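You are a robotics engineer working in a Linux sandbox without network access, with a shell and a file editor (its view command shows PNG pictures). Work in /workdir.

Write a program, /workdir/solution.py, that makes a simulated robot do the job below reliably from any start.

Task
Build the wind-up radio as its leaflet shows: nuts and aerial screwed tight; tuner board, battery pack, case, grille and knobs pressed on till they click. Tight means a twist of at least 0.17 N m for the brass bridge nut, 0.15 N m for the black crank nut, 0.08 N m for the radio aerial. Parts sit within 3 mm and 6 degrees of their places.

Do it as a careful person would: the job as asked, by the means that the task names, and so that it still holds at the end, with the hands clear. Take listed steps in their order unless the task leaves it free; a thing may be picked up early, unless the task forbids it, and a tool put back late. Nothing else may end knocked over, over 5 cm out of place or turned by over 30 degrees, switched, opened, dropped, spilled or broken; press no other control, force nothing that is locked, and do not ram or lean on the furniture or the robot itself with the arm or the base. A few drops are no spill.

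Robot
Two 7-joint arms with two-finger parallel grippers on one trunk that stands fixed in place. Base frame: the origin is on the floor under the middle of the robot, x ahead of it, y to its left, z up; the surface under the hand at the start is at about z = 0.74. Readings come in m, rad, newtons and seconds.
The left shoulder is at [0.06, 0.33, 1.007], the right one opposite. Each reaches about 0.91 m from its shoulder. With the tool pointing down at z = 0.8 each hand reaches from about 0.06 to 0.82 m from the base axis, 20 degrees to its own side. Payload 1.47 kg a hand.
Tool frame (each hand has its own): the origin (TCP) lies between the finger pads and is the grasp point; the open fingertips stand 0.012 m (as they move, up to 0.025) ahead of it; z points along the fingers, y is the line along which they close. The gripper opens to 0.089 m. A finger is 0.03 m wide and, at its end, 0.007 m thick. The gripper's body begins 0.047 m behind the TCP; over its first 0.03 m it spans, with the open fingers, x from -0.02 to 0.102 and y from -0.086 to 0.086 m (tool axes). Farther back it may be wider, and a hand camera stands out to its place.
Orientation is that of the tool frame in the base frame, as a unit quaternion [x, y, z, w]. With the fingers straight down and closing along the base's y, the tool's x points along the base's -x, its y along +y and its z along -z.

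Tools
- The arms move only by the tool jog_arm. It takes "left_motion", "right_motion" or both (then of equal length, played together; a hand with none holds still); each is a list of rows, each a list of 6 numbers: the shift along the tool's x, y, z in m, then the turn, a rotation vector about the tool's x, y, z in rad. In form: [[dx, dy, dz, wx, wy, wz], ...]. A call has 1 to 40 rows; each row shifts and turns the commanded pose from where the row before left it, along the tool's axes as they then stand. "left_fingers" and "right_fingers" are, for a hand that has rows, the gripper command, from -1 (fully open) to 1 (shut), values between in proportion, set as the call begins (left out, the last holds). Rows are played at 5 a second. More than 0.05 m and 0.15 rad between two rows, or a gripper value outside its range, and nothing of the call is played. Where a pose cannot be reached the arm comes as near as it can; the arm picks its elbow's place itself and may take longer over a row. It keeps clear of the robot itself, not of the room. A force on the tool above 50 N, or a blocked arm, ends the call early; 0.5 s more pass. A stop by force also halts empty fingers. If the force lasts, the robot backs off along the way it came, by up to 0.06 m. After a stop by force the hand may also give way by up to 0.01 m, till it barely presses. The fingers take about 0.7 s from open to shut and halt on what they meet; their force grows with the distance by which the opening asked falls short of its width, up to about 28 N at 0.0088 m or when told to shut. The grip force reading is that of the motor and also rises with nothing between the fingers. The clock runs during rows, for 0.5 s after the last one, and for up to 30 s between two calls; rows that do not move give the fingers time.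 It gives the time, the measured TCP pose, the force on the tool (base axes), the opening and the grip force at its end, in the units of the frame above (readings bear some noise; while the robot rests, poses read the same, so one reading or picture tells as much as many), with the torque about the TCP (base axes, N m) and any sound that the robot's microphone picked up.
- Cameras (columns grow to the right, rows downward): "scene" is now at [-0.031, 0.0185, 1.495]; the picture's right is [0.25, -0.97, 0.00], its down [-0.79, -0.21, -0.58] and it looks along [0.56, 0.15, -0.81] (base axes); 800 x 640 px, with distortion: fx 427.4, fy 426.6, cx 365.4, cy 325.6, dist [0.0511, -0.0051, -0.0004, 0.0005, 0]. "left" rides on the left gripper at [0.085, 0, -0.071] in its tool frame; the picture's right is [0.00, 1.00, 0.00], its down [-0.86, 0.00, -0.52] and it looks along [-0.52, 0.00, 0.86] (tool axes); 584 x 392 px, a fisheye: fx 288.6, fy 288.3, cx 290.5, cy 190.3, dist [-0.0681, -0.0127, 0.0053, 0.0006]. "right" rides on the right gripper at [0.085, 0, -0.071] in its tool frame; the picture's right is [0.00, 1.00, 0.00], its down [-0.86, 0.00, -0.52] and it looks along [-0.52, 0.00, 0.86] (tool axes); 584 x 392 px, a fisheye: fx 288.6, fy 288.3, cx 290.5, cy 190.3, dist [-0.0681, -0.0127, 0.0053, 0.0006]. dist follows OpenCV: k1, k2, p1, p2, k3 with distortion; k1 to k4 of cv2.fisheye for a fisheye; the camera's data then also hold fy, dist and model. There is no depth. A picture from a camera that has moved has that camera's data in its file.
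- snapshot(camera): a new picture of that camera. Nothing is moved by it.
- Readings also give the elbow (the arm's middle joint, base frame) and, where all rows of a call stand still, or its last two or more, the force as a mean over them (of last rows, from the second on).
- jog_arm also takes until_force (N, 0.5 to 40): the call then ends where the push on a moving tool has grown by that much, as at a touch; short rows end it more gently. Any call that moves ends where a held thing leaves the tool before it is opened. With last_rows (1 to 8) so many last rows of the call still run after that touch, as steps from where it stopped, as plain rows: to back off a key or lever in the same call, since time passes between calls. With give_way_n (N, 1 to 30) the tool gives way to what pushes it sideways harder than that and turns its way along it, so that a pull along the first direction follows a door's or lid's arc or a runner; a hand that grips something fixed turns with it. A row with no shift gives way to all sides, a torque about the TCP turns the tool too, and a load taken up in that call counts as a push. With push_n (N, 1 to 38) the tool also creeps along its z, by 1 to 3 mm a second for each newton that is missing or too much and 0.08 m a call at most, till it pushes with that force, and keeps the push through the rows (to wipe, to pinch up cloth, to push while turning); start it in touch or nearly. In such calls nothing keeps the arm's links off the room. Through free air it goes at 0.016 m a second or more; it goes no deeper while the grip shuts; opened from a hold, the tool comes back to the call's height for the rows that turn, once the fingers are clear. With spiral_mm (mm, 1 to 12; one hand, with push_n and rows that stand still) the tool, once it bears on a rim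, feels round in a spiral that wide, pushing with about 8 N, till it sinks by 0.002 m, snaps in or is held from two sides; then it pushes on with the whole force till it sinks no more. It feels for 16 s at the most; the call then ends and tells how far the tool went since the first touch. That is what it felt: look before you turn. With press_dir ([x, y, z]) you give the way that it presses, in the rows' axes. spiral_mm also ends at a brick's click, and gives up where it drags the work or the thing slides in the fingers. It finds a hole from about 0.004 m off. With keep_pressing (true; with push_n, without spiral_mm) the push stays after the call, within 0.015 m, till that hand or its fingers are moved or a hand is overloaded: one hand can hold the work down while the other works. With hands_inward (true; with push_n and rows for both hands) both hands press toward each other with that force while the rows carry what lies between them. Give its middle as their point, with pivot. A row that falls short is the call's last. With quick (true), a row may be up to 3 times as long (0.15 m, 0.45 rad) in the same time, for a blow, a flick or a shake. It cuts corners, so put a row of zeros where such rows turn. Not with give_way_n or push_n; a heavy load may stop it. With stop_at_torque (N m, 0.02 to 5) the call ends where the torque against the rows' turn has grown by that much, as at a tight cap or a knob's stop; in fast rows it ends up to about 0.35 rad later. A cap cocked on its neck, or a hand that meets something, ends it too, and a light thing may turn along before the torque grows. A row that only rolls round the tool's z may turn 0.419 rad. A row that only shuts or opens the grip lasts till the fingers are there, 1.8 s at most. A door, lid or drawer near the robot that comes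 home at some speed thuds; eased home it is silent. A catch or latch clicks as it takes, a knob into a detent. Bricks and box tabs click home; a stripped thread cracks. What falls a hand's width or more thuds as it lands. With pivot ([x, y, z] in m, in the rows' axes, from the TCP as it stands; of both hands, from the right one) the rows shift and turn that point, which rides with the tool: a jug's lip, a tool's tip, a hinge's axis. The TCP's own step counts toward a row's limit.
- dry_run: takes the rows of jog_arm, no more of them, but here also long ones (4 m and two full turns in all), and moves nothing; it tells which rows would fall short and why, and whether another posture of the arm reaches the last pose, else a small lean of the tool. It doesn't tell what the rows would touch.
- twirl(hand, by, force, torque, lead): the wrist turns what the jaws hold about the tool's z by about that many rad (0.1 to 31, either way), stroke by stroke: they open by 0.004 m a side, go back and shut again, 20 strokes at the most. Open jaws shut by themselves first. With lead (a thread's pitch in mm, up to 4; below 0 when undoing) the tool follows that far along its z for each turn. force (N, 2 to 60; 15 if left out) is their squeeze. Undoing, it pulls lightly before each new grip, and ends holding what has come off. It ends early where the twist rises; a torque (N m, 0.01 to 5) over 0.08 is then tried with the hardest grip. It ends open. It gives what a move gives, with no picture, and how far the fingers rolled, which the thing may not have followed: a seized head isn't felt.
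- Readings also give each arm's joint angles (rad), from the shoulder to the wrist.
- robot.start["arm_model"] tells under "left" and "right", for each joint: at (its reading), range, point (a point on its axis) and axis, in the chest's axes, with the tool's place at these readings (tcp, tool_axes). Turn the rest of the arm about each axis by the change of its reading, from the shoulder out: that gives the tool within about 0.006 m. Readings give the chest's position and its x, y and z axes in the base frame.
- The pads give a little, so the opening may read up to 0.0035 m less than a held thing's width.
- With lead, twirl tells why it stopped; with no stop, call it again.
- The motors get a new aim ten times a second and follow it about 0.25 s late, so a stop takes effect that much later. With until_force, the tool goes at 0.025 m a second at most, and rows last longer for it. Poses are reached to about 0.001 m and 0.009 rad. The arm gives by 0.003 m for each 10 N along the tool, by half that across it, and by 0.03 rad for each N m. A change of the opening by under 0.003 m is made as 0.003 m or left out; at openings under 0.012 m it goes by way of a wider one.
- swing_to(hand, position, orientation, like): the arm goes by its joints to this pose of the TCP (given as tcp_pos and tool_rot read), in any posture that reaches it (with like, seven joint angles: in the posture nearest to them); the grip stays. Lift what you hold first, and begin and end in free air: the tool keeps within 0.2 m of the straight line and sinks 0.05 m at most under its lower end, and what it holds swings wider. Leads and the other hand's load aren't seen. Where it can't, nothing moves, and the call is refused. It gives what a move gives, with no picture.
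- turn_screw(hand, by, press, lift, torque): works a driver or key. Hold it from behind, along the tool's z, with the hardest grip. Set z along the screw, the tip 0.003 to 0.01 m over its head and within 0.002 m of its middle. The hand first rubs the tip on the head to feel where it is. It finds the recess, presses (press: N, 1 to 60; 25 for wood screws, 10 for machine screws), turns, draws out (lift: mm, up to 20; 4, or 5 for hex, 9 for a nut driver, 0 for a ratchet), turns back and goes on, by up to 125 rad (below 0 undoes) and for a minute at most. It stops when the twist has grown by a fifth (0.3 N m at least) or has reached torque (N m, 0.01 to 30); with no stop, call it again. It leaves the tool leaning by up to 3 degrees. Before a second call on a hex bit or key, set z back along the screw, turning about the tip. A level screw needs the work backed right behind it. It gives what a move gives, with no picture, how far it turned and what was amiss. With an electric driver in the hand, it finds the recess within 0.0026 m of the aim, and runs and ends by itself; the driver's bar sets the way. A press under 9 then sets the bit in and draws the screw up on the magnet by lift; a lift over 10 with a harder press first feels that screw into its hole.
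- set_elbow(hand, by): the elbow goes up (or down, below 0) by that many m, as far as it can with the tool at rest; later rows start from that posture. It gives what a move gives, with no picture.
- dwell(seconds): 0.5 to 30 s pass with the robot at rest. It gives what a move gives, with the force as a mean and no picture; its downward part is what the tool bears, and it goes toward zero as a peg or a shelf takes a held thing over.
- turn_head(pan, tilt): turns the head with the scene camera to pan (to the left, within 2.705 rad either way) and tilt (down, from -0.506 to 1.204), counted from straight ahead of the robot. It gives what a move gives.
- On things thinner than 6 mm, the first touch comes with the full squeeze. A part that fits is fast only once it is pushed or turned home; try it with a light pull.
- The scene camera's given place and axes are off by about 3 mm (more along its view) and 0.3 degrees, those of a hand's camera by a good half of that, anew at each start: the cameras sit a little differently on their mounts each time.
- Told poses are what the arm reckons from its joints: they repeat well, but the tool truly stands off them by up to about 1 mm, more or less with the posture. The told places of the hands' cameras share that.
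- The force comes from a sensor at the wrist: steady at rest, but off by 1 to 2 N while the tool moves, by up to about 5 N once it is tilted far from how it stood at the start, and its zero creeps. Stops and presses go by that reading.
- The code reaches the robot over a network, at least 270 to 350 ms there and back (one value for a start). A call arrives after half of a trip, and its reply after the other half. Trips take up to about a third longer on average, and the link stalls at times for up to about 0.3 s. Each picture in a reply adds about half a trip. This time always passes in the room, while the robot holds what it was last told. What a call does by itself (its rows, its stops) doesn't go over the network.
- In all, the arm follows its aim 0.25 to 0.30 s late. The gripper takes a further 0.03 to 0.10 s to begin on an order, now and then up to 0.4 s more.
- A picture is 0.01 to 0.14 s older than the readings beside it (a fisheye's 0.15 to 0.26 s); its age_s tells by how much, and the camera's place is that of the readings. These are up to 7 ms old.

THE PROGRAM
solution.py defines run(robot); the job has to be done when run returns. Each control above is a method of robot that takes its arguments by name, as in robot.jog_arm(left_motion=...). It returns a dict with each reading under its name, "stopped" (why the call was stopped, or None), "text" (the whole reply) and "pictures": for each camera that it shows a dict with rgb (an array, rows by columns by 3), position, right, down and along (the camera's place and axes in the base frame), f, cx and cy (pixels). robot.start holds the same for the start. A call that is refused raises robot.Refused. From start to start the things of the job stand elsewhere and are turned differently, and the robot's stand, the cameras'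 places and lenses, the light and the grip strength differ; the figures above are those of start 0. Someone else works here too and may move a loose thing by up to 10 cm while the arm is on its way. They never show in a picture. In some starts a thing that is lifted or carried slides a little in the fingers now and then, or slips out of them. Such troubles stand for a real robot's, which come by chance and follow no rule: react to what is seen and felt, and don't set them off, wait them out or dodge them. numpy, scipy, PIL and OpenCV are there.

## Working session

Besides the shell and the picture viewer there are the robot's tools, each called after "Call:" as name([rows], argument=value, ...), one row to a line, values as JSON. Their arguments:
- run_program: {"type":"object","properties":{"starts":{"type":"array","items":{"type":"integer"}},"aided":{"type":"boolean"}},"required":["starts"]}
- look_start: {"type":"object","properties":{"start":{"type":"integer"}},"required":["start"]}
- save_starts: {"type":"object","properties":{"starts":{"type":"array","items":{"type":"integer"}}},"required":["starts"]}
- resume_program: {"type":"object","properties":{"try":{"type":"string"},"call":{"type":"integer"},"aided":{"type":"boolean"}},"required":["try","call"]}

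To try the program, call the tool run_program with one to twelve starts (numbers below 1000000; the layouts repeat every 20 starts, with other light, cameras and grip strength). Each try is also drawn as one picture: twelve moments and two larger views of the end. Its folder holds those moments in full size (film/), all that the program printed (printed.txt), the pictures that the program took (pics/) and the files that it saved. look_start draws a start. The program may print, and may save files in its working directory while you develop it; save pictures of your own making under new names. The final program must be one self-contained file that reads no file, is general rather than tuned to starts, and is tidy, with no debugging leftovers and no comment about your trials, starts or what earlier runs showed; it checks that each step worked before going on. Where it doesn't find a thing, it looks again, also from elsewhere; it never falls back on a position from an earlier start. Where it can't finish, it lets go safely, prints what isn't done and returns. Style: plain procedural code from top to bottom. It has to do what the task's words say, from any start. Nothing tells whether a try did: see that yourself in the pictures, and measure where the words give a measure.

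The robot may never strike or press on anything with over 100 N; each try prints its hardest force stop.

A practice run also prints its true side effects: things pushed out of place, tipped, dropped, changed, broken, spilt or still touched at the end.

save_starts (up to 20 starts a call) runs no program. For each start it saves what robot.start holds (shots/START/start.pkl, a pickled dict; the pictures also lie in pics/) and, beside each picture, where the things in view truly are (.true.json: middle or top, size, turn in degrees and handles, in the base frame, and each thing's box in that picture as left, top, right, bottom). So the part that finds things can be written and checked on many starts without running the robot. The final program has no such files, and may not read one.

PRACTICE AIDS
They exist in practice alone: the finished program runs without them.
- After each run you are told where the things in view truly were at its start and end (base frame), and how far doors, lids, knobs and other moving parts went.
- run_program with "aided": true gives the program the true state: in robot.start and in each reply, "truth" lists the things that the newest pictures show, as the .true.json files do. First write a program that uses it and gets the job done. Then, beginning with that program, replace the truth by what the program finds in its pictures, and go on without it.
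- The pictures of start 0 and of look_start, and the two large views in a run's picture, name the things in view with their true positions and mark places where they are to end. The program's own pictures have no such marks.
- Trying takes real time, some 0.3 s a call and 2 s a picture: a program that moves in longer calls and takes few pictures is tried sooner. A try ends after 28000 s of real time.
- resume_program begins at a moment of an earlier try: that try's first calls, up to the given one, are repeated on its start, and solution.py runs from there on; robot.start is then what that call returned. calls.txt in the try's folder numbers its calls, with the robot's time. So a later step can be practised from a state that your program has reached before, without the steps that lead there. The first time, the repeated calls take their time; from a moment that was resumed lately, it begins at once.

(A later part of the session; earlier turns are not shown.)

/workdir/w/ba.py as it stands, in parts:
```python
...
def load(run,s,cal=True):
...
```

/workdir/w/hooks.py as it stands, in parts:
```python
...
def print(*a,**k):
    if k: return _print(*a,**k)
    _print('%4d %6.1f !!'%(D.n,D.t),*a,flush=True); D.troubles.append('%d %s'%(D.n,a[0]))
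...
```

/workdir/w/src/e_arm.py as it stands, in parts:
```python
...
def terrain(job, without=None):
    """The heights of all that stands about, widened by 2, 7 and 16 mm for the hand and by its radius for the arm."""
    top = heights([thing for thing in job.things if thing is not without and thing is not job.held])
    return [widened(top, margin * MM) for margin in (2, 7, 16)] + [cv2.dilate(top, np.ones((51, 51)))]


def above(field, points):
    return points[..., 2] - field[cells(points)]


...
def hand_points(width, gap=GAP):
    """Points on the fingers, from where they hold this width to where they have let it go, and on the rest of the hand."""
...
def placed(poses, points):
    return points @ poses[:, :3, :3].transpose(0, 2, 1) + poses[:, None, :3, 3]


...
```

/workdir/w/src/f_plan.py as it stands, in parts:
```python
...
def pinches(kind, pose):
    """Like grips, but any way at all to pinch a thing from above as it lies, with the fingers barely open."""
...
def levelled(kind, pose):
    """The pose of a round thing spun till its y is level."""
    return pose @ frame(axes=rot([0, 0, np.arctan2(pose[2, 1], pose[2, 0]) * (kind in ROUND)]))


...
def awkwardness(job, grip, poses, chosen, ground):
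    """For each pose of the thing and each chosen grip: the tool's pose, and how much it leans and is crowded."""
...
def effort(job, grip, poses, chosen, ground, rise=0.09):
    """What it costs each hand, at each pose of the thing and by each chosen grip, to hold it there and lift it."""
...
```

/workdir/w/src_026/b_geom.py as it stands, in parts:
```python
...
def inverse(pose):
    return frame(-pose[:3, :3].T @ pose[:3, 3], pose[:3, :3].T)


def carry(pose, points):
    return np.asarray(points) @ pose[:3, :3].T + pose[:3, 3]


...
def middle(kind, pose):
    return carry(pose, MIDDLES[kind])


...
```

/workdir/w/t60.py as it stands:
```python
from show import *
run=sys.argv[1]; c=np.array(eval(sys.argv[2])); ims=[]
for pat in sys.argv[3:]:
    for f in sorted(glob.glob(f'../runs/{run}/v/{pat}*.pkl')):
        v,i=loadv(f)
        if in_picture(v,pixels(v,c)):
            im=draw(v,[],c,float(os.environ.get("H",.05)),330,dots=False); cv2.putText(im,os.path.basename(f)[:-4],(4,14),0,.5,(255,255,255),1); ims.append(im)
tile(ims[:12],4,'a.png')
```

```bash
cd /workdir/w; cat src/g_look.py; sed -n '/^ 312 /,/^ 324 /p;/^ 350 /,/^ 357 /p' ../runs/031_start211/log.txt | cut -c1-220
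```

```text
# ---------------------------------------------------------------------------------------------------- looking

SURVEY = [("left", 0.37, 0.5), ("left", 0.63, 0.5), ("left", 0.63, 0.24), ("left", 0.37, 0.24),
          ("right", 0.37, -0.3), ("right", 0.63, -0.3), ("right", 0.63, -0.03), ("right", 0.37, -0.03)]
AIM = np.array([-np.sin(0.42), 0, np.cos(0.42)])


def photograph(job, hand):
    act(job, "dwell", seconds=0.5)
    return make_view(job.robot.snapshot(camera=hand)["pictures"][hand], opening(job, hand), job.offsets[hand])


def open_wide(job, hand):
    if opening(job, hand) < OPEN - 2 * MM:
        set_fingers(job, hand, OPEN)


def camera_at(eye, axes):
    """The pose of the tool with these axes that has its camera here."""
    return frame(eye - axes @ CAMERA[:3, 3], axes)


def look_round(job, place, distance, count, along=np.zeros(3)):
    """Pictures of a place from several sides, taken by the hand that gets there best; if it can, along a given line."""
    ground = terrain(job)
    ways = list(itertools.product(np.arange(12) * np.pi / 6, (-0.25, 0.1, 0.5, 0.9), (0, 0.05, 0.11)))
    tools = np.array([camera_at(place - (distance + more) * pointing(yaw, lean) @ AIM, pointing(yaw, lean))
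                      for yaw, lean, more in ways])
    eyes = placed(tools, CAMERA[None, :3, 3])[:, 0]
    hidden = (above(ground[0], place + np.linspace(0.25, 1, 16)[:, None, None] * (eyes - place)) < 0).any(0)
    cost = crowding(job, frame([0, 0, -0.02]) @ tools, OPEN, ground) + 4 * hidden + [20 * more for _, _, more in ways]
    cost += 0.3 * job.random.random(len(cost)) - 12 * np.minimum(np.abs(unit(eyes - place) @ along), 0.6)
    costs = [cost + postures(job, hand, tools, ground)[1] for hand in HANDS]
    side = np.argmin(np.sort(np.minimum(costs, 20))[:, :20].mean(1) - 0.5 * (np.array(HANDS) == job.busy))
    hand, cost, views = HANDS[side], costs[side], []
    open_wide(job, hand)
    while len(views) < count and np.isfinite(cost.min()):
        turn = 3 - np.trace(tools[:, :3, :3] @ tool(job, hand)[:3, :3].T, axis1=1, axis2=2)
        best = (cost + 0.2 * turn).argmin()
        try:
            travel(job, hand, tools[best])
            views.append(photograph(job, hand))
            cost += 8 * np.exp(-(length(unit(eyes - place) - unit(eyes[best] - place)) / 0.6) ** 2)
        except Trouble:
            cost[length(eyes - eyes[best]) < 0.06] = np.inf
        cost[best] = np.inf
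    if not views:
        raise Trouble("no hand gets to where it could see the place")
    return views


def missing(job):
    """The kinds of the parts whose whereabouts aren't known."""
    kinds = [step.kind for step in STEPS]
    for thing in job.things:
        if thing.kind in kinds:
            kinds.remove(thing.kind)
    return kinds


def loose(job):
    return [thing for thing in job.things if thing.kind not in ("chassis", "rack", "leaflet") and not thing.step]


def dubious(thing):
    return not thing.sure and not credible(thing, 0.7)


def on_radio(job, thing):
    return (np.abs(carry(inverse(job.chassis.pose), middle(thing.kind, thing.pose))[:2]) < SHAPES["chassis"][0, 5:7]).all()


def bare(job):
    """The cells of the ground over which no loose part is known to lie."""
    return heights(loose(job)) < TABLE + MM


def forget(job, things):
    job.things = [thing for thing in job.things if not any(thing is other for other in things)]


def recognise(job, views, allowed, leniency, hints=()):
    """Looks in the views for the missing parts, for as long as more of them turn up."""
    hints = [*hints, *(("aerial", rack.pose @ AERIAL_IN_RACK) for rack in job.things if rack.kind == "rack")]
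    hints = [(kind, pose) for kind, pose in hints if allowed[cells(middle(kind, pose))]]
    for view in views:
        study(view, job.table, job.things)
    for count in (4, 10, 10):
        wanted = missing(job)
        if identify(wanted, views, allowed & bare(job), job.things, count, hints, -leniency) == wanted and count > 4:
            break
        hints = []


def examine(job, place, radius):
    """Looks closely at all that lies about a place."""
    views = look_round(job, place, 0.13 + 1.1 * radius, 3)
    near = [thing for thing in loose(job) if length((middle(thing.kind, thing.pose) - place)[:2]) < radius]
    forget(job, near)
    known = len(job.things)
    allowed = job.open_ground & (length(GROUND - place[:2]) < radius + 0.01)
    recognise(job, views, allowed, job.leniency, [(thing.kind, thing.pose) for thing in near])
    for thing in job.things[known:]:
        thing.sure = length((middle(thing.kind, thing.pose) - place)[:2]) < 0.07
        if thing.kind == "battery" and thing.sure and not find_contacts(job, thing, views):
            thing.sure = find_contacts(job, thing, look_round(job, middle("battery", thing.pose), 0.16, 2, thing.pose[:3, 2]))


def find_contacts(job, battery, views):
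    """Turns the battery's pose end for end if the contacts are at its other end. Tells whether the views are clear.

    The contacts show as two spots that are less green than the end's middle."""
    screens = screens_near("battery", battery.pose, [thing for thing in job.things if thing is not battery])
    slips = np.array(list(itertools.product(np.arange(-3, 3.1, 0.5), np.arange(-2, 2.1, 0.5), (-2, 0, 2)))) * MM
    spots, vote = slips[:, None] + np.outer([-7, 7, -1.5, 0, 1.5], [0, MM, 0]), 0.0
    for view, side in itertools.product(views, (-1, 1)):
        end = battery.pose @ frame(MIDDLES["battery"] * (1 + side))
        facing = side * end[:3, 2] @ unit(view.eye - end[:3, 3])
        if facing > 0.2 and unhidden(view, carry(end, spots[len(spots) // 2]), view.screens + screens).all():
            greenness = cv2.GaussianBlur(np.log((view.rgb[..., 1] + 0.03) / (view.rgb[..., 0] + 0.03)), (0, 0), 0.7)
            green = sample(greenness, pixels(view, carry(end, spots)))
            vote += side * (facing - 0.2) * np.sign((green[:, 2:].min(1) - green[:, :2].max(1)).max() - 0.11)
    if vote < 0:
        battery.pose = turned(battery.pose, np.pi * battery.pose[:3, 0], middle("battery", battery.pose))
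    return abs(vote) > 0.1


def survey(job, afresh):
    """Takes pictures all over the table, from above; afresh, it takes them from other places than before."""
    views = []
    for hand, x, y in SURVEY:
        eye = [x, y, 1.1] + bool(afresh) * job.random.uniform([-0.07, -0.07, -0.03], [0.03, 0.07, 0])
        tools = np.array([camera_at(eye, pointing(yaw, lean)) for yaw in (0, -0.3, 0.3) for lean in (0.54, 0.35, 0.15)])
        strain = postures(job, hand, tools, terrain(job))[1] + 0.5 * np.arange(len(tools))
        open_wide(job, hand)
        travel(job, hand, tools[strain.argmin()])
        views.append(photograph(job, hand))
        views[-1].hand = hand
    return views


def find_furnishings(job, views):
    """Checks the cameras' places, and finds the table and the large things on it."""
    for hand in HANDS:
        own = [view for view in views if view.hand == hand]
        error = np.median([camera_error(view) for view in own], 0)
        job.offsets[hand] = job.offsets[hand] + error
        for view in own:
            view.eye = view.eye + view.tool[:3, :3] @ error
    job.table, job.things = find_table(views), []
    job.wall = GROUND[job.table][:, 1].min() - 0.035
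    for view in views:
        study(view, job.table, [])
    identify(["leaflet"], views, job.table, job.things, 2)
    job.open_ground = open_ground(job.table, job.things[0] if job.things else None)
    if "chassis" in identify(["case", "chassis", "rack"], views, job.open_ground, job.things, 2):
        raise Trouble("the chassis wasn't found")
    job.chassis = next(thing for thing in job.things if thing.kind == "chassis")
    job.chassis.sure = True


def find_parts(job, views, allowed):
    """Finds the missing parts in the survey's pictures, and looks closely where those leave a doubt."""
    unvisited = allowed.copy()
    for _ in range(4):
        for leniency in (0.0, 0.8):
            recognise(job, views, unvisited, leniency)
        for thing in loose(job):
            thing.sure = thing.sure or credible(thing, 0.5) and tilt(thing.pose) < 0.02 and thing.kind != "battery"
        doubts = [middle(thing.kind, thing.pose) for thing in loose(job) if dubious(thing)]
        doubts, free = [place for place in doubts if unvisited[cells(place)]], unvisited & bare(job)
        guesses = [*odd_places(views, free, 1), *(place for kind in dict.fromkeys(missing(job))
                                                  for place in likely_places(kind, views, free, job.things, 1)[:1])]
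        for place in doubts or [place + 0.015 * UP for place in guesses]:
            if unvisited[cells(place)] and (doubts or missing(job)):
                examine(job, place, 0.05)
                unvisited &= length(GROUND - place[:2]) > 0.04
        if not missing(job):
            return


def look_elsewhere(job, thing):
    """Makes sure that a part that is hard to make out was rightly recognised: if its like lies elsewhere, it wasn't."""
    views = survey(job, True)
    forget(job, [thing])
    find_parts(job, views, job.open_ground & (length(GROUND - middle(thing.kind, thing.pose)[:2]) > 0.04))
    if thing.kind in missing(job):
        job.things.append(thing)


def find(job, kind):
    """A loose part of this kind whose pose is well known; one that lies on the radio comes first. One that is gone
    is looked for nearby, then everywhere, then nearby again with less evidence asked for."""
    place = None
    for attempt in range(6):
        things = [thing for thing in loose(job) if thing.kind == kind]
        doubtful = [thing for thing in things if not thing.sure]
        if doubtful or kind in missing(job) and place is not None and attempt % 2 == 0:
            place = middle(kind, doubtful[0].pose) if doubtful else place
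            for radius in (0.05, 0.13):
                examine(job, place, radius + RADII[kind] * (kind in ("case", "bridge")))
                if kind not in missing(job):
                    break
                job.leniency = min(job.leniency + 0.3, 1.4)
        elif things and (kind not in missing(job) or attempt > 3):
            return max(things, key=lambda thing: on_radio(job, thing))
        else:
            find_parts(job, survey(job, True), job.open_ground)
            job.leniency = min(job.leniency + 0.3 * (kind in missing(job)), 1.4)
    raise Trouble(f"the {kind} wasn't found")
 312  585.1 refit brass nut[ 302. -342.  747.] tilt0 c2.4 s0.60 [ 1.4 -0.6  0. ]
 313  586.9  . jog_arm right motion=1 [ 302.5 -342.2  784.7] F [0.2, 0.1, 0.1] Tz 0.01 w35.5 
 314  588.9  . jog_arm right motion=4 until_force=5.0 [ 302.2 -342.1  765.9] F [0.4, 0.3, 0.0] Tz 0.0 w35.5 
 315  590.2  . jog_arm right motion=1 fingers=1.0 [ 302.2 -342.2  766. ] F [0.5, 0.0, 0.3] Tz 0.01 w25.0 
 316  591.7  . jog_arm right motion=3 [ 302.6 -341.8  790.7] F [0.4, 0.0, -0.4] Tz 0.01 w25.0 
 317  593.6  . jog_arm right motion=4 [ 302.4 -341.6  937.5] F [0.2, 0.0, -0.7] Tz 0.01 w25.0 
 318  593.6 REFUSED swing_to it found no way there; nothing moved
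 319  593.6 REFUSED swing_to it found no way there; nothing moved
 320  593.6 REFUSED swing_to it found no way there; nothing moved
 321  593.6 REFUSED swing_to it found no way there; nothing moved
 323  599.8  . jog_arm right motion=22 [ 456.4 -212.4  936.5] F [0.1, 0.1, 0.0] Tz 0.02 w0.0 heard: thud | stopped in row 17 (right hand): the held thing left the tool; the commanded pose is now the measured one
 323  599.8 !! brass nut: the brass nut slipped out of the fingers
 323  599.8 examine [ 0.46 -0.21  0.75] 0.05
 324  601.8  . jog_arm right motion=1 fingers=-1.0 [ 456.4 -212.2  936.6] F [0.0, 0.1, 0.1] Tz 0.03 w89.0 
 350  646.4 refit brass nut[ 372. -239.  747.] tilt0 c1.5 s0.76 [0.3 0.6 0.1]
 351  648.1  . jog_arm left motion=1 [ 372.2 -238.5  785.8] F [0.0, -0.1, -0.5] Tz -0.01 w33.9 
 352  650.1  . jog_arm left motion=4 until_force=5.0 [ 372.2 -239.2  767.1] F [0.0, -0.1, -0.6] Tz -0.01 w33.9 
 353  651.4  . jog_arm left motion=1 fingers=1.0 [ 372.1 -239.2  767.4] F [0.0, -0.1, -0.5] Tz -0.01 w23.0 
 354  653.0  . jog_arm left motion=3 [ 372.3 -238.2  792.4] F [-0.1, -0.1, -1.0] Tz -0.01 w23.0 
 356  655.6  . jog_arm left motion=10 [490.1 -87.6 834.1] F [-0.2, -0.2, -0.6] Tz -0.01 w0.0 stopped in row 7 (left hand): the held thing left the tool; the commanded pose is now the measured one
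 356  655.6 !! brass nut: the brass nut slipped out of the fingers
 356  655.6 examine [ 0.49 -0.09  0.75] 0.05
 357  657.4  . jog_arm left motion=1 fingers=-1.0 [490.  -87.7 834. ] F [-0.1, 0.1, -0.7] Tz -0.01 w89.0 
```

```bash
cd /workdir/w; cat show.py | head -40; cat lib.py; cat > t72.py <<'E'
exec(open('lib.py').read())
exec(open('show.py').read().split("if __name__")[0]) if 0 else None
import pickle
n,d=pickle.load(open('../runs/031_start211/end.pkl','rb')); job=SimpleNamespace(**d); job.failures=[]
t=[t for t in job.things if t.kind=='brass nut' and not t.step][0]
rack=[t for t in job.things if t.kind=='rack'][0]
print((inverse(rack.pose)@t.pose).round(3), carry(inverse(rack.pose),middle(t.kind,t.pose)))
ground=terrain(job,t)
pose=levelled(t.kind,t.pose)
g=pinches(t.kind,pose)
print(len(g.costs),sorted(set(g.widths)))
tools,c=awkwardness(job,g,pose[None],np.arange(len(g.costs)),ground)
print(np.isfinite(c).sum())
c0=awkwardness(job,g,pose[None],np.arange(len(g.costs)),[np.full_like(ground[0],TABLE)]*4)[1]
print(np.isfinite(c0).sum())
for w in sorted(set(g.widths)):
    m=(g.widths==w)&np.isfinite(c0)
    if not m.any(): continue
    tips,rest=(placed(tools[m],p) for p in hand_points(w,g.gap))
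    a=above(ground[0],tips).min(1); b=above(ground[1],rest).min(1)
    print(w,m.sum(),a.max().round(4),b[a.argmax()].round(4))
e=effort(job,g,pose[None],np.arange(len(g.costs)),ground); print(np.isfinite(e).sum())
E
python3 t72.py; H=.05 python3 t60.py 031_start211 "[0.432,-0.137,0.752]" "070*look*"
```

```text
from lib import *
import fnmatch
def loadv(f):
    v,info=pickle.load(open(f,'rb')); v=SimpleNamespace(**v); v.rgb=v.rgb.astype(np.float32)/255; v.grounds={}; return v,info
def draw(v,items,centre=None,half=None,size=480,gamma=.7,dots=True):
    im=(255*np.clip(v.rgb,0,1)**gamma).astype(np.uint8)
    if centre is None: x0=y0=0; z=size/im.shape[1]; W,H=size,int(im.shape[0]*z)
    else:
        c=pixels(v,centre); h=half/length(centre-v.eye)*v.focus[0]; z=size/2/h; x0,y0=c-h; W=H=size
    im=cv2.warpAffine(im,np.array([[z,0,-x0*z],[0,z,-y0*z]],float),(W,H),flags=cv2.INTER_CUBIC)
    cols=[(255,0,255),(0,255,255),(255,255,0),(0,255,0)]
    for i,(solids,pose) in enumerate(items if dots else []):
        pts,_=edges(solids,.0018,carry(inverse(pose),v.eye)); pts=carry(pose,pts)
        pts=pts[unhidden(v,pts,[*items,v.screens[0]])]
        for p in pixels(v,pts): cv2.circle(im,(int((p[0]-x0)*z*16),int((p[1]-y0)*z*16)),10,cols[i%4],-1,cv2.LINE_AA,4)
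    return im
def tile(ims,cols,out):
    H=max(i.shape[0] for i in ims); W=max(i.shape[1] for i in ims); rows=-(-len(ims)//cols); S=np.zeros((rows*H,cols*W,3),np.uint8)
    for k,i in enumerate(ims): S[k//cols*H:k//cols*H+i.shape[0],k%cols*W:k%cols*W+i.shape[1]]=i
    Image.fromarray(S).save(out)
if __name__=='__main__':
    run=sys.argv[1]; opt=dict(a.split('=') for a in sys.argv[2:] if '=' in a); ims=[]; size=int(opt.get('size',440)); half=float(opt.get('half',45))*MM; dots=opt.get('dots','1')=='1'
    for pat in [a for a in sys.argv[2:] if '=' not in a]:
        for f in sorted(glob.glob(f'/workdir/runs/{run}/v/{pat}*.pkl')):
            v,i=loadv(f); c=None
            if 'solids' in i:
                items=[(i['solids'],i['after'] if not isinstance(i['after'],Exception) else i['before'])]
                if i['load']: k,_,h=i['load']; items.append((SHAPES[k],v.tool@h)); c=carry(v.tool@h,[0,0,0.003])
            elif 'things' in i: items=[(SHAPES[k],P) for k,P in i['things'] if length(P[:2,3]-v.eye[:2])<.35]
            elif 'kind' in i: items=[(SHAPES[i['kind']],i['after'])]; c=middle(i['kind'],i['after'])
            else: items=[]
            im=draw(v,items,c if half else None,half,size,dots=dots); cv2.putText(im,os.path.basename(f)[:-4],(4,14),0,.5,(255,255,255),1); ims.append(im)
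    tile(ims,int(opt.get('cols',3)),'a.png')
def loadjob(path):
    n,d=pickle.load(open(f'/workdir/runs/{path}.pkl','rb')); job=SimpleNamespace(**d); job.failures=[]; job.leniency=0
    for t in job.things:
        if t.step: t.step=next(s for s in STEPS if s.kind==t.step.kind and np.allclose(s.place[:2,3],t.step.place[:2,3],atol=.002))
    return job
import glob,sys,os,pickle,json,time
for _f in sorted(glob.glob('/workdir/w/src/*.py')): exec(compile(open(_f).read(),_f,'exec'))
from PIL import Image
from geo import sheet
np.set_printoptions(precision=2,suppress=True,linewidth=170)
def shotview(x,off=np.zeros(3),own=True):
    v=make_view(x['pic'],x['w'],off); v.told=frame(*x['tool']); v.tag=x['tag']; v.name=x['name']; v.hand=x.get('hand'); v.width=x['w']; return v
def truth(s):
    return json.load(open(f'/workdir/shots/{s%20}/pics/000_scene.true.json'))['things']
KIND={'radio chassis':'chassis','spring drum':'drum','cream gear':'cream gear','red gear':'red gear','small dynamo':'dynamo','white spacer':'spacer','blue gear bridge':'bridge','small loudspeaker':'speaker','yellow crank':'crank','brass bridge nut':'brass nut','tuner board':'tuner','green battery pack':'battery','teal radio case':'case','speaker grille':'grille'}
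def truepose(t):
    k=KIND[t['name']]; R=rot([0,0,np.radians(t['yaw'])]); return k,frame(np.array(t['centre'])-R@MIDDLES[k],R)
def overlay(v,items,z=3,pad=12,gamma=.7,crop=True,size=None):
    im=(255*np.clip(v.rgb,0,1)**gamma).astype(np.uint8); P=[]
    for solids,pose in items:
        pts,_=edges(solids,.0015,carry(inverse(pose),v.eye)); pts=carry(pose,pts)
        pts=pts[unhidden(v,pts,[(solids,pose)])]; P.append(pixels(v,pts))
    P=np.concatenate(P) if P else np.zeros((0,2)); x0=y0=0
    if crop and len(P):
        c=(P.min(0)+P.max(0))/2; h=(P.max(0)-P.min(0))/2+pad
        if size: h=h.max()*np.ones(2); z=size/2/h[0]
        x0,y0=c-h; W,H=(2*h*z).astype(int)
    else: W,H=int(im.shape[1]*z),int(im.shape[0]*z)
    im=cv2.warpAffine(im,np.array([[z,0,-x0*z],[0,z,-y0*z]],float),(int(W),int(H)),flags=cv2.INTER_CUBIC)
    for p in P: cv2.circle(im,(int((p[0]-x0)*z*16),int((p[1]-y0)*z*16)),12,(255,0,255),-1,cv2.LINE_AA,4)
    return im
[[-0.05  0.68 -0.74 -0.09]
 [ 0.05 -0.73 -0.68 -0.1 ]
 [-1.   -0.07 -0.    0.01]
 [ 0.    0.    0.    1.  ]] [-0.09 -0.1   0.01]
17794 [np.float64(0.014), np.float64(0.023)]
0
1208
0.014 570 -0.0006 0.0349
0.023 638 0.0002 0.0029
0
```

View /workdir/w/a.png

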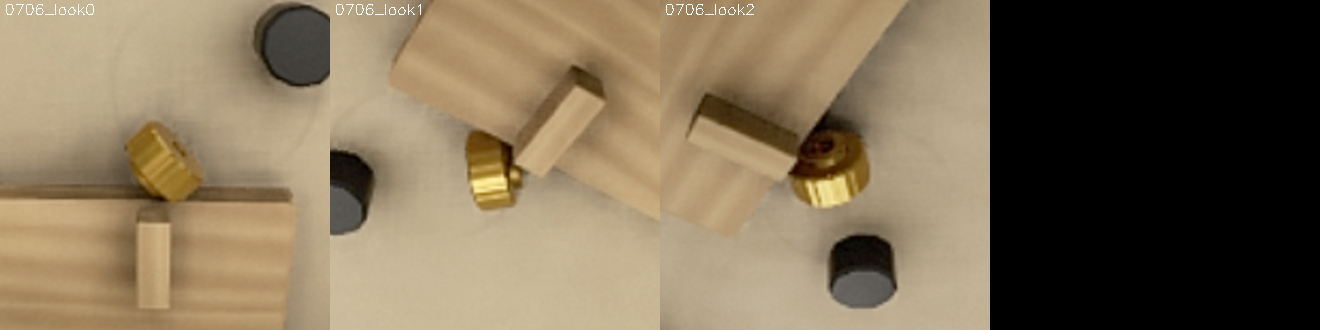

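```bash
cd /workdir/w; sed -n '/==== 10 tuner/,/==== end tuner/p' ../runs/031_start207/log.txt | grep -v "jog_arm" | cut -c1-170 | head -60; echo; sed -n '/==== 18 black/,$p' ../runs/031_start207/log.txt | grep -v "^ *[0-9]* *[0-9.]*  \. " | cut -c1-170 | head -70
```

```text
 559 1001.3 ==== 10 tuner
 559 1001.3 examine [0.27 0.23 0.75] 0.05
 562 1007.1  . swing_to right  [279.8 218.5 926.1] F [0.5, 0.5, 0.0] Tz 0.01 w88.7 
 568 1016.8  . swing_to right  [281.9 214.3 924.4] F [0.1, 0.8, -0.4] Tz -0.03 w88.7 
 574 1024.8  . swing_to right  [281.4 227.4 926.1] F [-0.3, 0.8, 0.0] Tz 0.01 w88.7 
 578 1028.5 recognised tuner[272. 232. 749.] tilt109 c2.1 s0.52?; missing []
 578 1028.5 plan tuner[272. 232. 749.] tilt109 c2.1 s0.52 left cost 14.5  w64 th90 tip[-1. -3. 22.] pick -19 put 60 tilt30 [0.36 0.08] 11s
 581 1049.8  . swing_to right  [ 439.3 -310.2 1349.8] F [1.4, -0.6, -1.0] Tz 0.05 w88.7 
 582 1053.1  . swing_to left  [ 523.9  474.4 1170.5] F [0.2, -0.4, -0.3] Tz 0.05 w74.9 
 583 1055.4  . swing_to left  [266.  239.3 932.4] F [0.2, -0.4, 0.2] Tz 0.02 w74.9 
 587 1059.1 refit tuner[272. 230. 749.] tilt109 c1.5 s0.64 [ 0.6 -1.5  0. ]
 593 1068.7 REFUSED swing_to it found no way there; nothing moved
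 596 1077.1 REFUSED swing_to it found no way there; nothing moved
 597 1077.1 REFUSED swing_to it found no way there; nothing moved
 598 1077.1 REFUSED swing_to it found no way there; nothing moved
 601 1081.9 REFUSED swing_to it found no way there; nothing moved
 601 1081.9 !! tuner: the hand found no way
 602 1081.9 REFUSED swing_to it found no way there; nothing moved
 603 1081.9 REFUSED swing_to it found no way there; nothing moved
 606 1085.3 REFUSED swing_to it found no way there; nothing moved
 607 1085.3 REFUSED swing_to it found no way there; nothing moved
 608 1085.3 REFUSED swing_to it found no way there; nothing moved
 608 1085.3 !! tuner: the hand found no way
 609 1085.3 REFUSED swing_to it found no way there; nothing moved
 610 1085.3 REFUSED swing_to it found no way there; nothing moved
 611 1085.3 REFUSED swing_to it found no way there; nothing moved
 615 1098.5 REFUSED swing_to it found no way there; nothing moved
 618 1102.0 REFUSED swing_to it found no way there; nothing moved
 618 1102.0 !! tuner: the hand found no way
 619 1102.0 REFUSED swing_to it found no way there; nothing moved
 620 1102.0 REFUSED swing_to it found no way there; nothing moved
 621 1102.0 REFUSED swing_to it found no way there; nothing moved
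 622 1102.0 REFUSED swing_to it found no way there; nothing moved
 623 1102.0 REFUSED swing_to it found no way there; nothing moved
 623 1102.0 !! tuner: the hand found no way
 627 1109.0 load tuner 0.58 [-0.9 -0.1 -0.2] [-0.   0.   0.2]
 631 1116.5 examine [0.32 0.22 0.75] 0.05
 634 1123.1  . swing_to left  [ 535.9  269.9 1023.8] F [0.2, -0.4, 0.1] Tz 0.05 w88.7 
 635 1125.0  . swing_to left  [334.9 219.6 925.8] F [0.1, -0.4, -0.1] Tz -0.01 w88.7 
 641 1134.2  . swing_to left  [279.3 148.3 929.9] F [-0.1, -0.5, -0.2] Tz 0.02 w88.7 
 647 1143.3  . swing_to left  [329.9 203.3 923.4] F [0.1, -0.4, -0.3] Tz 0.01 w88.7 
 651 1146.7 recognised tuner[320. 220. 749.] tilt109 c1.9 s0.58?; missing []
 651 1146.7 plan tuner[320. 220. 749.] tilt109 c1.9 s0.58 right cost 12.3  w64 th90 tip[-1. -3. 22.] pick -19 put 60 tilt30 [0.37 0.09] 12s
 654 1169.5  . swing_to left  [ 199.9  599.2 1120.5] F [-0.1, -0.2, -0.1] Tz 0.01 w88.7 
 655 1172.1  . swing_to right  [311.1 191.1 932.7] F [-0.8, 0.3, 0.8] Tz 0.01 w74.9 
 659 1176.0 refit tuner[318. 220. 749.] tilt109 c1.2 s0.51 [-2.1  0.3  0.3]
 665 1189.9  . swing_to right  [370.1  84.9 947.6] F [0.7, 0.3, -0.3] Tz 0.06 w64.4 
 669 1193.7 load tuner 0.59 [ 0.1 -0.1 -0.5] [-0.   0.2  0. ]
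 673 1201.1 examine [0.36 0.1  0.77] 0.05
 676 1206.4  . swing_to right  [378.6  89.8 924.5] F [0.2, 0.4, -0.8] Tz -0.01 w88.7 
 682 1216.8  . swing_to right  [368.4  85.8 925.9] F [-0.3, 0.1, -0.4] Tz -0.04 w88.7 
 688 1224.7  . swing_to right  [374.  106.1 926.1] F [-0.4, 0.4, -0.6] Tz -0.01 w88.7 
 692 1228.0 recognised tuner[365.  92. 771.] tilt0 c1.3 s0.50?; missing []
 692 1228.0 plan tuner[365.  92. 771.] tilt0 c1.3 s0.50 left cost 0.9  w52 th0 tip[ 0.  4. 23.] pick 0 0s
 695 1237.4  . swing_to right  [ 439.7 -310.4 1350. ] F [1.9, -0.6, -1.2] Tz 0.05 w88.7 
 696 1240.7  . swing_to left  [367.   88.4 930.5] F [-0.1, -0.3, -0.2] Tz 0.01 w61.9 
 700 1244.2 refit tuner[366.  90. 771.] tilt0 c1.1 s0.78 [ 0.5 -1.9  0.1]
 708 1257.0 load tuner 0.56 [-0.1  0.  -0.1] [ 0.   0.  -0.1]
 708 1257.0 radio 0.52 [ 2.  -1.   0.3] [-0.   0.   0.9]
 711 1261.1 load tuner 0.55 [-0. -0.  0.] [ 0.  0. -0.]

 940 1668.3 ==== 18 black nut
 940 1668.3 plan black nut[310.  34. 748.] tilt180 c2.0 s0.51 left cost 17.8  w25 th150 tip[3. 0. 7.] pick -30 put 40 tilt110 [ 0.38 -0.02] 10s
 947 1689.5 refit black nut[311.  32. 748.] tilt180 c1.5 s0.67 [ 1.  -2.7  0. ]
 955 1702.3 load black nut 0.59 [ 0.3  0.  -0.6] [-0.  -4.1  0. ]
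 959 1709.2 examine [ 0.37 -0.02  0.75] 0.05
 966 1719.1 POSTURE left [ 1.24 -0.05 -0.24  2.03 -0.29  1.16 -1.51] [ 0.9  -0.05  0.09  2.03 -0.27  1.16 -1.52]
 976 1734.0 recognised black nut[372. -19. 752.] tilt90 c1.6 s0.53?; missing []
 976 1734.0 plan black nut[372. -19. 752.] tilt90 c1.6 s0.53 left cost 6.5  w25 th-30 tip[8. 0. 2.] pick 60 2s
 977 1739.5 !! black nut: the hand found no way
 977 1739.5 plan black nut[372. -19. 752.] tilt90 c1.6 s0.53 left cost 9.9  w25 th-30 tip[8. 0. 2.] pick 60 9s
 978 1749.6 !! black nut: the hand found no way
 978 1749.6 plan black nut[372. -19. 752.] tilt90 c1.6 s0.53 right cost 10.3  w25 th70 tip[-5.  0. 11.] pick -20 put 50 tilt20 [0.37 0.01] 9s
 987 1774.0 refit black nut[372. -17. 752.] tilt90 c2.2 s0.55 [-0.6  1.8  0.1]
 995 1786.3 load black nut 0.42 [-0.2  0.1 -0.1] [-0.  -0.1 -0. ]
 999 1793.6 examine [0.37 0.01 0.75] 0.05
1016 1821.0 recognised black nut[370.  10. 748.] tilt180 c2.2 s0.67?; missing []
1016 1821.0 plan black nut[370.  10. 748.] tilt180 c2.2 s0.67 right cost 17.2  w25 th150 tip[3. 0. 7.] pick -30 put 40 tilt110 [0.37 0.02] 10s
1023 1842.3 refit black nut[370.  10. 748.] tilt180 c2.3 s0.69 [0.3 0.3 0.1]
1031 1856.1 load black nut 0.59 [ 0.4 -0.  -0.7] [-0.  -3.6  0. ]
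1035 1862.9 examine [0.37 0.01 0.75] 0.05
1054 1891.5 recognised black nut[365.  16. 752.] tilt90 c2.0 s0.44?; missing []
1054 1891.5 plan black nut[365.  16. 752.] tilt90 c2.0 s0.44 right cost 10.8  w25 th80 tip[-5.  0. 12.] pick -10 put 55 tilt25 [0.37 0.01] 9s
1057 1907.5 POSTURE right [ 0.93  0.1  -0.02  1.79 -0.1   1.4  -0.61] [ 0.78  0.1   0.14  1.79 -0.12  1.4  -0.59]
1061 1911.5 refit black nut[365.  15. 752.] tilt90 c2.2 s0.53 [-0.1 -0.5  0.1]
1069 1923.6 load black nut 0.59 [-0.1  0.  -0.7] [-0.  -3.3 -0. ]
1073 1930.7 examine [0.37 0.01 0.75] 0.05
1092 1959.0 recognised black nut[371.  10. 748.] tilt180 c1.6 s0.57?; missing []
1092 1959.0 plan black nut[371.  10. 748.] tilt180 c1.6 s0.57 left cost 17.2  w25 th150 tip[3. 0. 7.] pick -30 put 40 tilt110 [0.37 0.02] 9s
1101 1983.5 refit black nut[372.   7. 748.] tilt180 c1.5 s0.67 [ 0.8 -2.3  0. ]
1109 1995.7 load black nut 0.54 [-0.6 -0.  -1.6] [-0.  -3.3  0. ]
1113 2002.6 !! black nut: the black nut still lies badly
1113 2002.6 examine [0.37 0.01 0.75] 0.05
1116 2008.8 POSTURE left [ 0.93  0.09 -0.03  1.82 -0.15  1.42 -0.63] [ 0.75  0.1   0.16  1.82 -0.17  1.43 -0.62]
1132 2032.2 recognised black nut[367.  12. 752.] tilt90 c1.8 s0.57?; missing []
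1132 2032.2 plan black nut[367.  12. 752.] tilt90 c1.8 s0.57 right cost 10.8  w25 th80 tip[-5.  0. 12.] pick -10 put 55 tilt25 [0.37 0.01] 9s
1141 2057.9 refit black nut[367.  13. 752.] tilt90 c2.1 s0.48 [-0.7  1.   0.1]
1149 2070.0 load black nut 0.56 [ 0.1  0.  -0.4] [ 0.  -3.1  0. ]
1153 2077.4 examine [0.37 0.01 0.75] 0.05
1168 2097.9 recognised black nut[370.  10. 748.] tilt0 c1.6 s0.58?; missing []
1168 2097.9 plan black nut[370.  10. 748.] tilt0 c1.6 s0.58 left cost 0.8  w25 th0 tip[0. 0. 2.] pick 0 3s
1178 2121.5 refit black nut[370.  10. 749.] tilt0 c2.1 s0.61 [ 0.2 -0.6  0.1]
1186 2133.6 load black nut 0.39 [ 0.   0.  -0.2] [ 0. -0. -0.]
1186 2133.6 radio 0.61 [ 1.  -0.1  0.3] [-0.   0.  -0.3]
1189 2137.6 load black nut 0.38 [-0.1 -0.   0. ] [-0. -0.  0.]
1189 2137.6 radio 0.60 [ 0.3 -0.3  0.4] [-0.  0.  0.]
1190 2140.1 height 14.7
1191 2141.7 height 6.9
1191 2141.7 height 6.9
1195 2145.8 radio 0.61 [0.1 0.1 0.3] [-0.  0. -0.]
1195 2145.8 refit black nut[531. 310. 856.] tilt0 c2.0 s0.67 [ 0.2 -0.1 -0.1]
1195 2145.8 arc left 90
1198 2153.5 POSTURE left [-0.05 -0.02  0.09  1.95  0.    1.21  0.19] [ 0.31 -0.02 -0.27  1.95  0.    1.21  0.2 ]
1202 2157.0 radio 0.51 [ 0.3 -0.3  0.2] [-0.  -0.   0.1]
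1229 2232.2 tighten
1236 2241.9 tighten -> True
1240 2245.8 radio 0.51 [-0.2 -0.4  0.2] [-0.  -0.   0.3]
1240 2245.8 refit black nut[530. 310. 850.] tilt0 c1.7 s0.56 [0.1 0.1 0.6]
1240 2245.8 ==== end black nut True 578s
1240 2245.8 saved end
1242 2251.9 ## undone [] troubles ["270 brass nut: the brass nut isn't where it was", '601 tuner: the hand found no way', '608 tuner: the hand found no way', '618 tuner: 
1242 2251.9 cpu 285 rss 438
```

```bash
cd /workdir/w; grep -n "" ../runs/031_start207/calls.txt | sed -n '588,628p' | cut -c1-330; cat src/d_find.py | sed -n '150,398p'
```

```text
588:588 1063.5 s jog_arm
589:589 1065.3 s jog_arm
590:590 1066.8 s jog_arm
591:591 1068.7 s jog_arm
592:592 1069.4 s dry_run
593:593 1077.1 s jog_arm
594:594 1078.8 s dry_run
595:595 1081.9 s jog_arm
596:596 1083.6 s dry_run
597:597 1085.3 s jog_arm
598:598 1088.5 s dry_run
599:599 1097.5 s jog_arm
600:600 1098.5 s jog_arm
601:601 1099.2 s dry_run
602:602 1102.0 s jog_arm
603:603 1105.3 s dry_run
604:604 1107.6 s jog_arm
605:605 1109.0 s dwell
606:606 1109.3 s snapshot
607:607 1111.2 s jog_arm
608:608 1113.7 s jog_arm
609:609 1115.0 s jog_arm
610:610 1116.5 s jog_arm
611:611 1117.8 s jog_arm
612:612 1119.6 s jog_arm
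613:613 1123.1 s swing_to
614:614 1125.0 s swing_to
615:615 1125.3 s dry_run
616:616 1127.0 s jog_arm
617:617 1128.3 s dwell
618:618 1128.6 s snapshot
619:619 1130.5 s jog_arm
620:620 1134.2 s swing_to
621:621 1134.5 s dry_run
622:622 1136.6 s jog_arm
623:623 1137.9 s dwell
624:624 1138.3 s snapshot
625:625 1140.2 s jog_arm
626:626 1143.3 s swing_to
627:627 1143.6 s dry_run
628:628 1145.3 s jog_arm
    """The places on the ground, or on what stands there, where most unexplained colour of this kind of thing shows."""
    stuffs = [STUFFS.index(stuff) for stuff in TELLTALES.get(kind, [STUFFS[int(SHAPES[kind][0, 7])]])]
    values = [np.maximum(gains(view, stuffs=stuffs).max(1), -0.1) * view.purity
              * ((view.stuff != STUFFS.index("room")) | (kind == "tuner")) for view in views]
    reach = np.sort(np.ptp(HULLS[kind], axis=0))[1] / (6 * CELL)
    levels, peaks = np.array(layers(things)), []
    for number, level in enumerate(levels):
        rises = [0.012] if number else [0.018, 0.034] if kind == "spacer" else [0.018]
        votes = np.max([from_above(views, values, level + rise) for rise in rises], 0)
        votes = cv2.GaussianBlur(votes, (0, 0), reach) - cv2.GaussianBlur(np.maximum(votes, 0), (0, 0), 2.5 * reach)
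        votes *= allowed[::2, ::2] & ((level > levels[0]) | (number == 0))
        peaks.append(votes * (votes == widened(votes, max(2 * reach, 5) * CELL)))
    peaks = np.ravel(peaks)
    best = np.argsort(-peaks)[:count + len(levels) - 1]
    level, row, column = np.unravel_index(best[peaks[best] > max(peaks.max() / (2 * count), 0)], levels.shape)
    return np.column_stack([GROUND[2 * row, 2 * column], levels[level, row, column]])


def odd_places(views, allowed, count):
    """The places on the table where most edges show that no known thing accounts for."""
    values = []
    for view in views:
        bare = ((view.stuff == STUFFS.index("table")) & (view.depth > 0)).reshape(view.size)
        values.append(cv2.erode(np.uint8(bare), np.ones((7, 7))).ravel() * np.maximum(0.9 - view.purity, 0))
    level = layers([])[0]
    votes = cv2.GaussianBlur(from_above(views, values, level + 0.01), (0, 0), 3) * allowed[::2, ::2]
    peaks = np.ravel(votes * (votes == widened(votes, 10 * CELL)))
    best = np.argsort(-peaks)[:count]
    row, column = np.unravel_index(best[peaks[best] > 0.04], level.shape)
    return np.column_stack([GROUND[2 * row, 2 * column], level[row, column]])


def evidence(views, centre, radius, count):
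    """About count rays that pass near the centre: their starts, directions, depths, gains and the areas they stand for."""
    bundles = []
    for view in views:
        way = centre - view.eye
        rays = np.flatnonzero(view.lines @ unit(way) > length(way) / np.hypot(length(way), 1.1 * radius))
        seen = np.sum(view.depth[rays] > 0) * (2 * length(way) / view.focus[0] / radius) ** 2 / np.pi
        bundles.append((min(seen, 1) ** 2 / length(way), view, rays[view.depth[rays] > 0], length(way)))
    bundles = [bundle for bundle in sorted(bundles, key=lambda bundle: -bundle[0])[:4] if len(bundle[2])]
    columns = []
    for _, view, rays, distance in bundles:
        some = np.random.default_rng(0).permutation(rays)[:count // len(bundles)]
        area = (2 * distance / view.focus[0]) ** 2 * len(rays) / len(some) / len(bundles)
        columns.append((np.tile(view.eye, (len(some), 1)), view.lines[some], view.depth[some], gains(view, some),
                        area * view.purity[some]))
    return [np.concatenate(column).astype(np.float32) for column in zip(*columns)]


def merits(kind, poses, rays):
    """For each pose, the gain summed over the area that the thing would cover, and that area."""
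    if not rays:
        return np.zeros(len(poses)), np.zeros(len(poses))
    starts, directions, depths, gain, areas = rays
    sums = []
    for some in np.array_split(poses.astype(np.float32), len(poses) * len(gain) // 20000 + 1):
        distance, stuff = cast(SHAPES[kind], (starts - some[:, None, :3, 3]) @ some[:, :3, :3], directions @ some[:, :3, :3])
        covered = (distance < depths + 3 * MM) * areas
        sums.append([(covered * gain[np.arange(len(gain)), stuff]).sum(1), covered.sum(1)])
    return np.hstack(sums)


def rests(kind):
    return rot(np.radians([(x, y, 0) for x, y in [(0, 0), *RESTS.get(kind, [])]]))


def attitudes(kind):
    """A spread of the ways in which this kind of thing may lie."""
    if kind == "leaflet":
        return np.array([rot([0, 0, yaw - np.pi / 2]) @ rot([LEAFLET_LEAN, 0, 0]) for yaw in np.linspace(-0.4, 0.4, 9)])
    return np.array([rot([0, 0, yaw]) @ rest for rest in rests(kind) for yaw in np.linspace(
        0, 2 * np.pi, 4 if kind in ROUND and abs(rest[2, 2]) > 0.99 else 16, endpoint=False)])


def poses_at(kind, axes, places):
    """Poses with these axes, and with the middle over and the lowest point as high as these places."""
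    hull = HULLS[kind] - MIDDLES[kind]
    poses = np.tile(np.eye(4), (len(axes), 1, 1))
    poses[:, :3, :3] = axes
    poses[:, :3, 3] = places - axes @ MIDDLES[kind] - np.outer((axes[:, 2] @ hull.T).min(1), UP)
    return poses


def search(kind, views, place):
    """The few poses that suit the colours best for a thing that lies about here, by trial and selection."""
    random = np.random.default_rng(1)
    slim = np.ptp(HULLS[kind], axis=0).max() > 0.06
    rays = evidence(views, place + UP * min(RADII[kind], 0.03) * 0.6, (1.5 if slim else 1.3) * RADII[kind] + 6 * MM,
                    2000 if slim else 700)
    axes = attitudes(kind)
    places = place + axes @ MIDDLES[kind] * [1, 1, 0] * (kind == "tuner")
    loose = kind not in FURNISHINGS
    for size, keep in zip((1, 0.8, 0.6, 0.45, 0.3, 0.2, 0.12), (32, 16, 10, 6, 4, 3, 3)):
        brood = (len(axes), max((150 if loose else 70) // len(axes), 3))
        scatter = size * random.normal(size=(6, *brood)) * (np.arange(brood[1]) > 0)
        scatter[[2, 3, 4]] *= loose * (size < 1) * (random.random(brood) < 0.5)
        moves = scatter[:3].transpose(1, 2, 0) * [0.25 * RADII[kind], 0.25 * RADII[kind], 6 * MM]
        turns = scatter[3:].transpose(1, 2, 0) * [0.3, 0.3, 0.25]
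        axes = (rot(turns.reshape(-1, 3)).reshape(*brood, 3, 3) @ axes[:, None]).reshape(-1, 3, 3)
        places = (places[:, None] + moves).reshape(-1, 3)
        merit = merits(kind, poses_at(kind, axes, places), rays)[0].reshape(brood)
        best = (merit.argmax(1) + np.arange(brood[0]) * brood[1])[np.argsort(-merit.max(1))[:keep]]
        axes, places = axes[best], places[best]
    return poses_at(kind, axes, places), merit.max()


def heights(things, margin=0):
    """How high each cell of the ground is built up."""
    top = np.full(GROUND.shape[:2], TABLE, np.float32)
    for thing in things:
        (left, right), (low, high) = cells(np.percentile(carry(thing.pose, HULLS[thing.kind]), [0, 100], axis=0))
        patch = np.s_[max(left - 1, 0):right + 2, max(low - 1, 0):high + 2]
        drop = cast_at(SHAPES[thing.kind], thing.pose, np.insert(GROUND[patch], 2, 1.5, -1), -UP)[0]
        top[patch] = np.maximum(top[patch], 1.5 - drop)
        points = carry(thing.pose, HULLS[thing.kind])
        np.maximum.at(top, cells(points), points[:, 2].astype(np.float32))
    return widened(top, margin)


def widened(field, margin):
    size = 2 * int(round(margin / CELL)) + 1
    return cv2.dilate(field, cv2.getStructuringElement(cv2.MORPH_ELLIPSE, (size, size)))


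def settled(kind, pose, floors):
    """The pose tipped into the nearest ways of resting, each set on the nearest floor."""
    ups = rests(kind)[:, 2]
    if kind in ROUND:
        ups = ups @ rot([0, 0, np.arctan2(pose[2, 1], pose[2, 0]) + np.pi]).T
    poses = []
    for up in ups[sorted({0, *np.argsort(-ups @ pose[2, :3])[:2]})]:
        axis = np.cross(pose[:3, :3] @ up, UP) + 1e-9 * pose[:3, 0] * [1, 1, 0]
        angle = np.arctan2(length(axis), up @ pose[2, :3])
        if angle < 1.2 or up[2] > 0.99:
            level = turned(pose, unit(axis) * angle, middle(kind, pose))
            poses.append(raised(level, min(np.subtract(floors, bottom(kind, level)), key=abs)))
    return poses


def screens_near(kind, pose, others):
    """The solids and poses of those other things that may hide part of this one."""
    return [(SHAPES[other.kind], other.pose) for other in others
            if length(middle(other.kind, other.pose) - middle(kind, pose)) < RADII[other.kind] + RADII[kind] + 0.05]


def propped(kind, pose, floor, screens):
    """Whether the thing touches another one above its floor, so that it may lean."""
    hull = carry(pose, HULLS[kind])
    hull = hull[hull[:, 2] > floor + 4 * MM]
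    return any(clearance(solids, carry(inverse(at), hull)).min(initial=1) < 3 * MM for solids, at in screens)


def refine(kind, pose, views, others):
    """Fits a roughly known pose to the edges, and settles it on a floor where that fits as well.

    Gives the thing, with its merit and the share of its edges that were found."""
    centre = middle(kind, pose)
    rays = evidence(views, centre, RADII[kind] + 5 * MM, 4000)
    views = sorted((view for view in views if in_picture(view, pixels(view, centre))),
                   key=lambda view: length(view.eye - centre))[:5]
    screens = screens_near(kind, pose, others)
    starts = [pose] + [turned(pose, np.pi * pose[:3, axis], centre) for axis in TWINS.get(kind, [])]
    if kind == "leaflet" or not views:
        tries = [(pose, 0.5 * bool(kind == "leaflet"), 1)]
    elif kind in FURNISHINGS:
        tries = [(*fit(SHAPES[kind], start, views, FLAT, screens, reaches=(12, 8, 6, 4, 3, 2)), 1) for start in starts]
    else:
        tries, floors = [], floors_at(kind, centre, others)
        for start in starts:
            free, share = fit(SHAPES[kind], start, views, np.array([5 * MM] * 3 + [0.2] * 3), screens)
            if bottom(kind, free) > min(*floors, TABLE) - 4 * MM:
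                tries.append((free, share, 1 if propped(kind, free, floors[0], screens) else 0.7))
            for level in settled(kind, free, floors):
                tries.append((*fit(SHAPES[kind], level, views, FLAT, screens, reaches=(6, 4, 3, 2, 2)),
                              1.3 if tilt(level) < 0.01 else 1.15))
    poses, shares, bonus = map(np.array, zip(*tries))
    gain, area = merits(kind, poses, rays)
    merit = (gain + 5 * area * (shares - 0.35)) * bonus
    best = merit.argmax()
    return SimpleNamespace(kind=kind, pose=poses[best], merit=merit[best], share=shares[best],
                           colour=gain[best] / (area[best] + 1e-9), step=None, sure=False)


def floors_at(kind, place, others):
    """The heights on which a thing may rest about here: the table, the radio, or the rack's top, rails or holes.

    The tuner may also lie on its side with its board hanging over the table's edge."""
    for under in [other for base in ("case", "chassis", "rack") for other in others if other.kind == base]:
        _, _, _, _, top, *halves, _ = SHAPES[under.kind][0]
        if kind not in FURNISHINGS and (np.abs((place[:2] - under.pose[:2, 3]) @ under.pose[:2, :2]) < halves).all():
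            steps = {"bridge": [0, 11.7], "speaker": [0, -9.3], "aerial": [0, -9.3]} if under.kind == "rack" else {}
            return under.pose[2, 3] + top + MM * np.array(steps.get(kind, [0]))
    return [TABLE, TABLE - 12.3 * MM] if kind == "tuner" else [TABLE]


def offers(kind, views, places, others):
    """What the views offer as a thing of this kind at about these places."""
    trials = []
    for place in places:
        floors = floors_at(kind, place, others)
        for floor in floors if place[2] < floors[0] + 5 * MM else place[2:]:
            trials.append(search(kind, views, np.append(place[:2], floor)))
    least = max([merit for _, merit in trials] + [0]) / 8 - 2e-5
    return [refine(kind, poses[0], views, others) for poses, merit in trials if merit > least]


def colour(thing, views):
    """How well the colours speak for the thing, given what is already known to lie there."""
    gain, area = merits(thing.kind, thing.pose[None], evidence(views, middle(thing.kind, thing.pose), RADII[thing.kind], 3000))
    return gain[0] / (area[0] + 1e-9)


def overlap(thing, other):
    """Whether two things would be well inside each other. More is allowed among the built-in parts, which hide much."""
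    if length(middle(thing.kind, thing.pose) - middle(other.kind, other.pose)) > RADII[thing.kind] + RADII[other.kind]:
        return False
    depth = 2 * MM if other.step else MM
    for inner, outer in ((thing, other), (other, thing)):
        points = carry(inverse(outer.pose) @ inner.pose, np.vstack([MIDDLES[inner.kind], HULLS[inner.kind]]))
        inside = clearance(SHAPES[outer.kind], points) < -depth
        if inside[0] or inside.mean() > 0.06:
            return True
    return False


def identify(kinds, views, allowed, things, count, hints=(), margin=0.0):
    """Adds to the things those of these kinds that the views show. Where two claim one place, the better fit has it.

    hints are kinds and poses that are worth a try. Gives the kinds that are still missing."""
    kinds, odd = list(kinds), odd_places(views, allowed, count // 3) if count > 4 else []
    claims = [claim for kind in dict.fromkeys(kinds)
              for claim in offers(kind, views, [*likely_places(kind, views, allowed, things, count), *odd], things)]
    claims += [refine(kind, pose, views, things) for kind, pose in hints if kind in kinds]
    for claim in sorted(claims, key=lambda claim: -claim.merit):
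        if (claim.kind in kinds and credible(claim, margin)
                and colour(claim, views) > min(claim.colour / 2, claim.colour) - 0.1
                and not any(overlap(claim, other) for other in things if other.kind not in FURNISHINGS)):
            kinds.remove(claim.kind)
            things.append(claim)
            for view in views:
                paint(view, claim.kind, claim.pose)
    return kinds


def credible(thing, margin=0.0):
    """Whether enough of a thing's colours and edges were seen. Wood, steel and cream show few of either."""
    least = {"rack": 2.4, "aerial": 2.4, "dynamo": 2.6, "cream gear": 2.6}.get(thing.kind, 3.3)
    return thing.share > 0.2 and thing.colour + 5 * thing.share > least + margin
```

```bash
cd /workdir/w; H=.025 python3 t60.py 031_start207 "[0.368,0.0,0.752]" "xx" 2>/dev/null; cat t60.py; ls ../runs/031_start207/v | grep -E "^(0976|1016|1054|1132)"
```

```text
from show import *
run=sys.argv[1]; c=np.array(eval(sys.argv[2])); ims=[]
for pat in sys.argv[3:]:
    for f in sorted(glob.glob(f'../runs/{run}/v/{pat}*.pkl')):
        v,i=loadv(f)
        if in_picture(v,pixels(v,c)):
            im=draw(v,[],c,float(os.environ.get("H",.05)),330,dots=False); cv2.putText(im,os.path.basename(f)[:-4],(4,14),0,.5,(255,255,255),1); ims.append(im)
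tile(ims[:12],4,'a.png')
0976_look0.pkl
0976_look1.pkl
0976_look2.pkl
1016_look0.pkl
1016_look1.pkl
1016_look2.pkl
1054_look0.pkl
1054_look1.pkl
1054_look2.pkl
1132_look0.pkl
1132_look1.pkl
1132_look2.pkl
```

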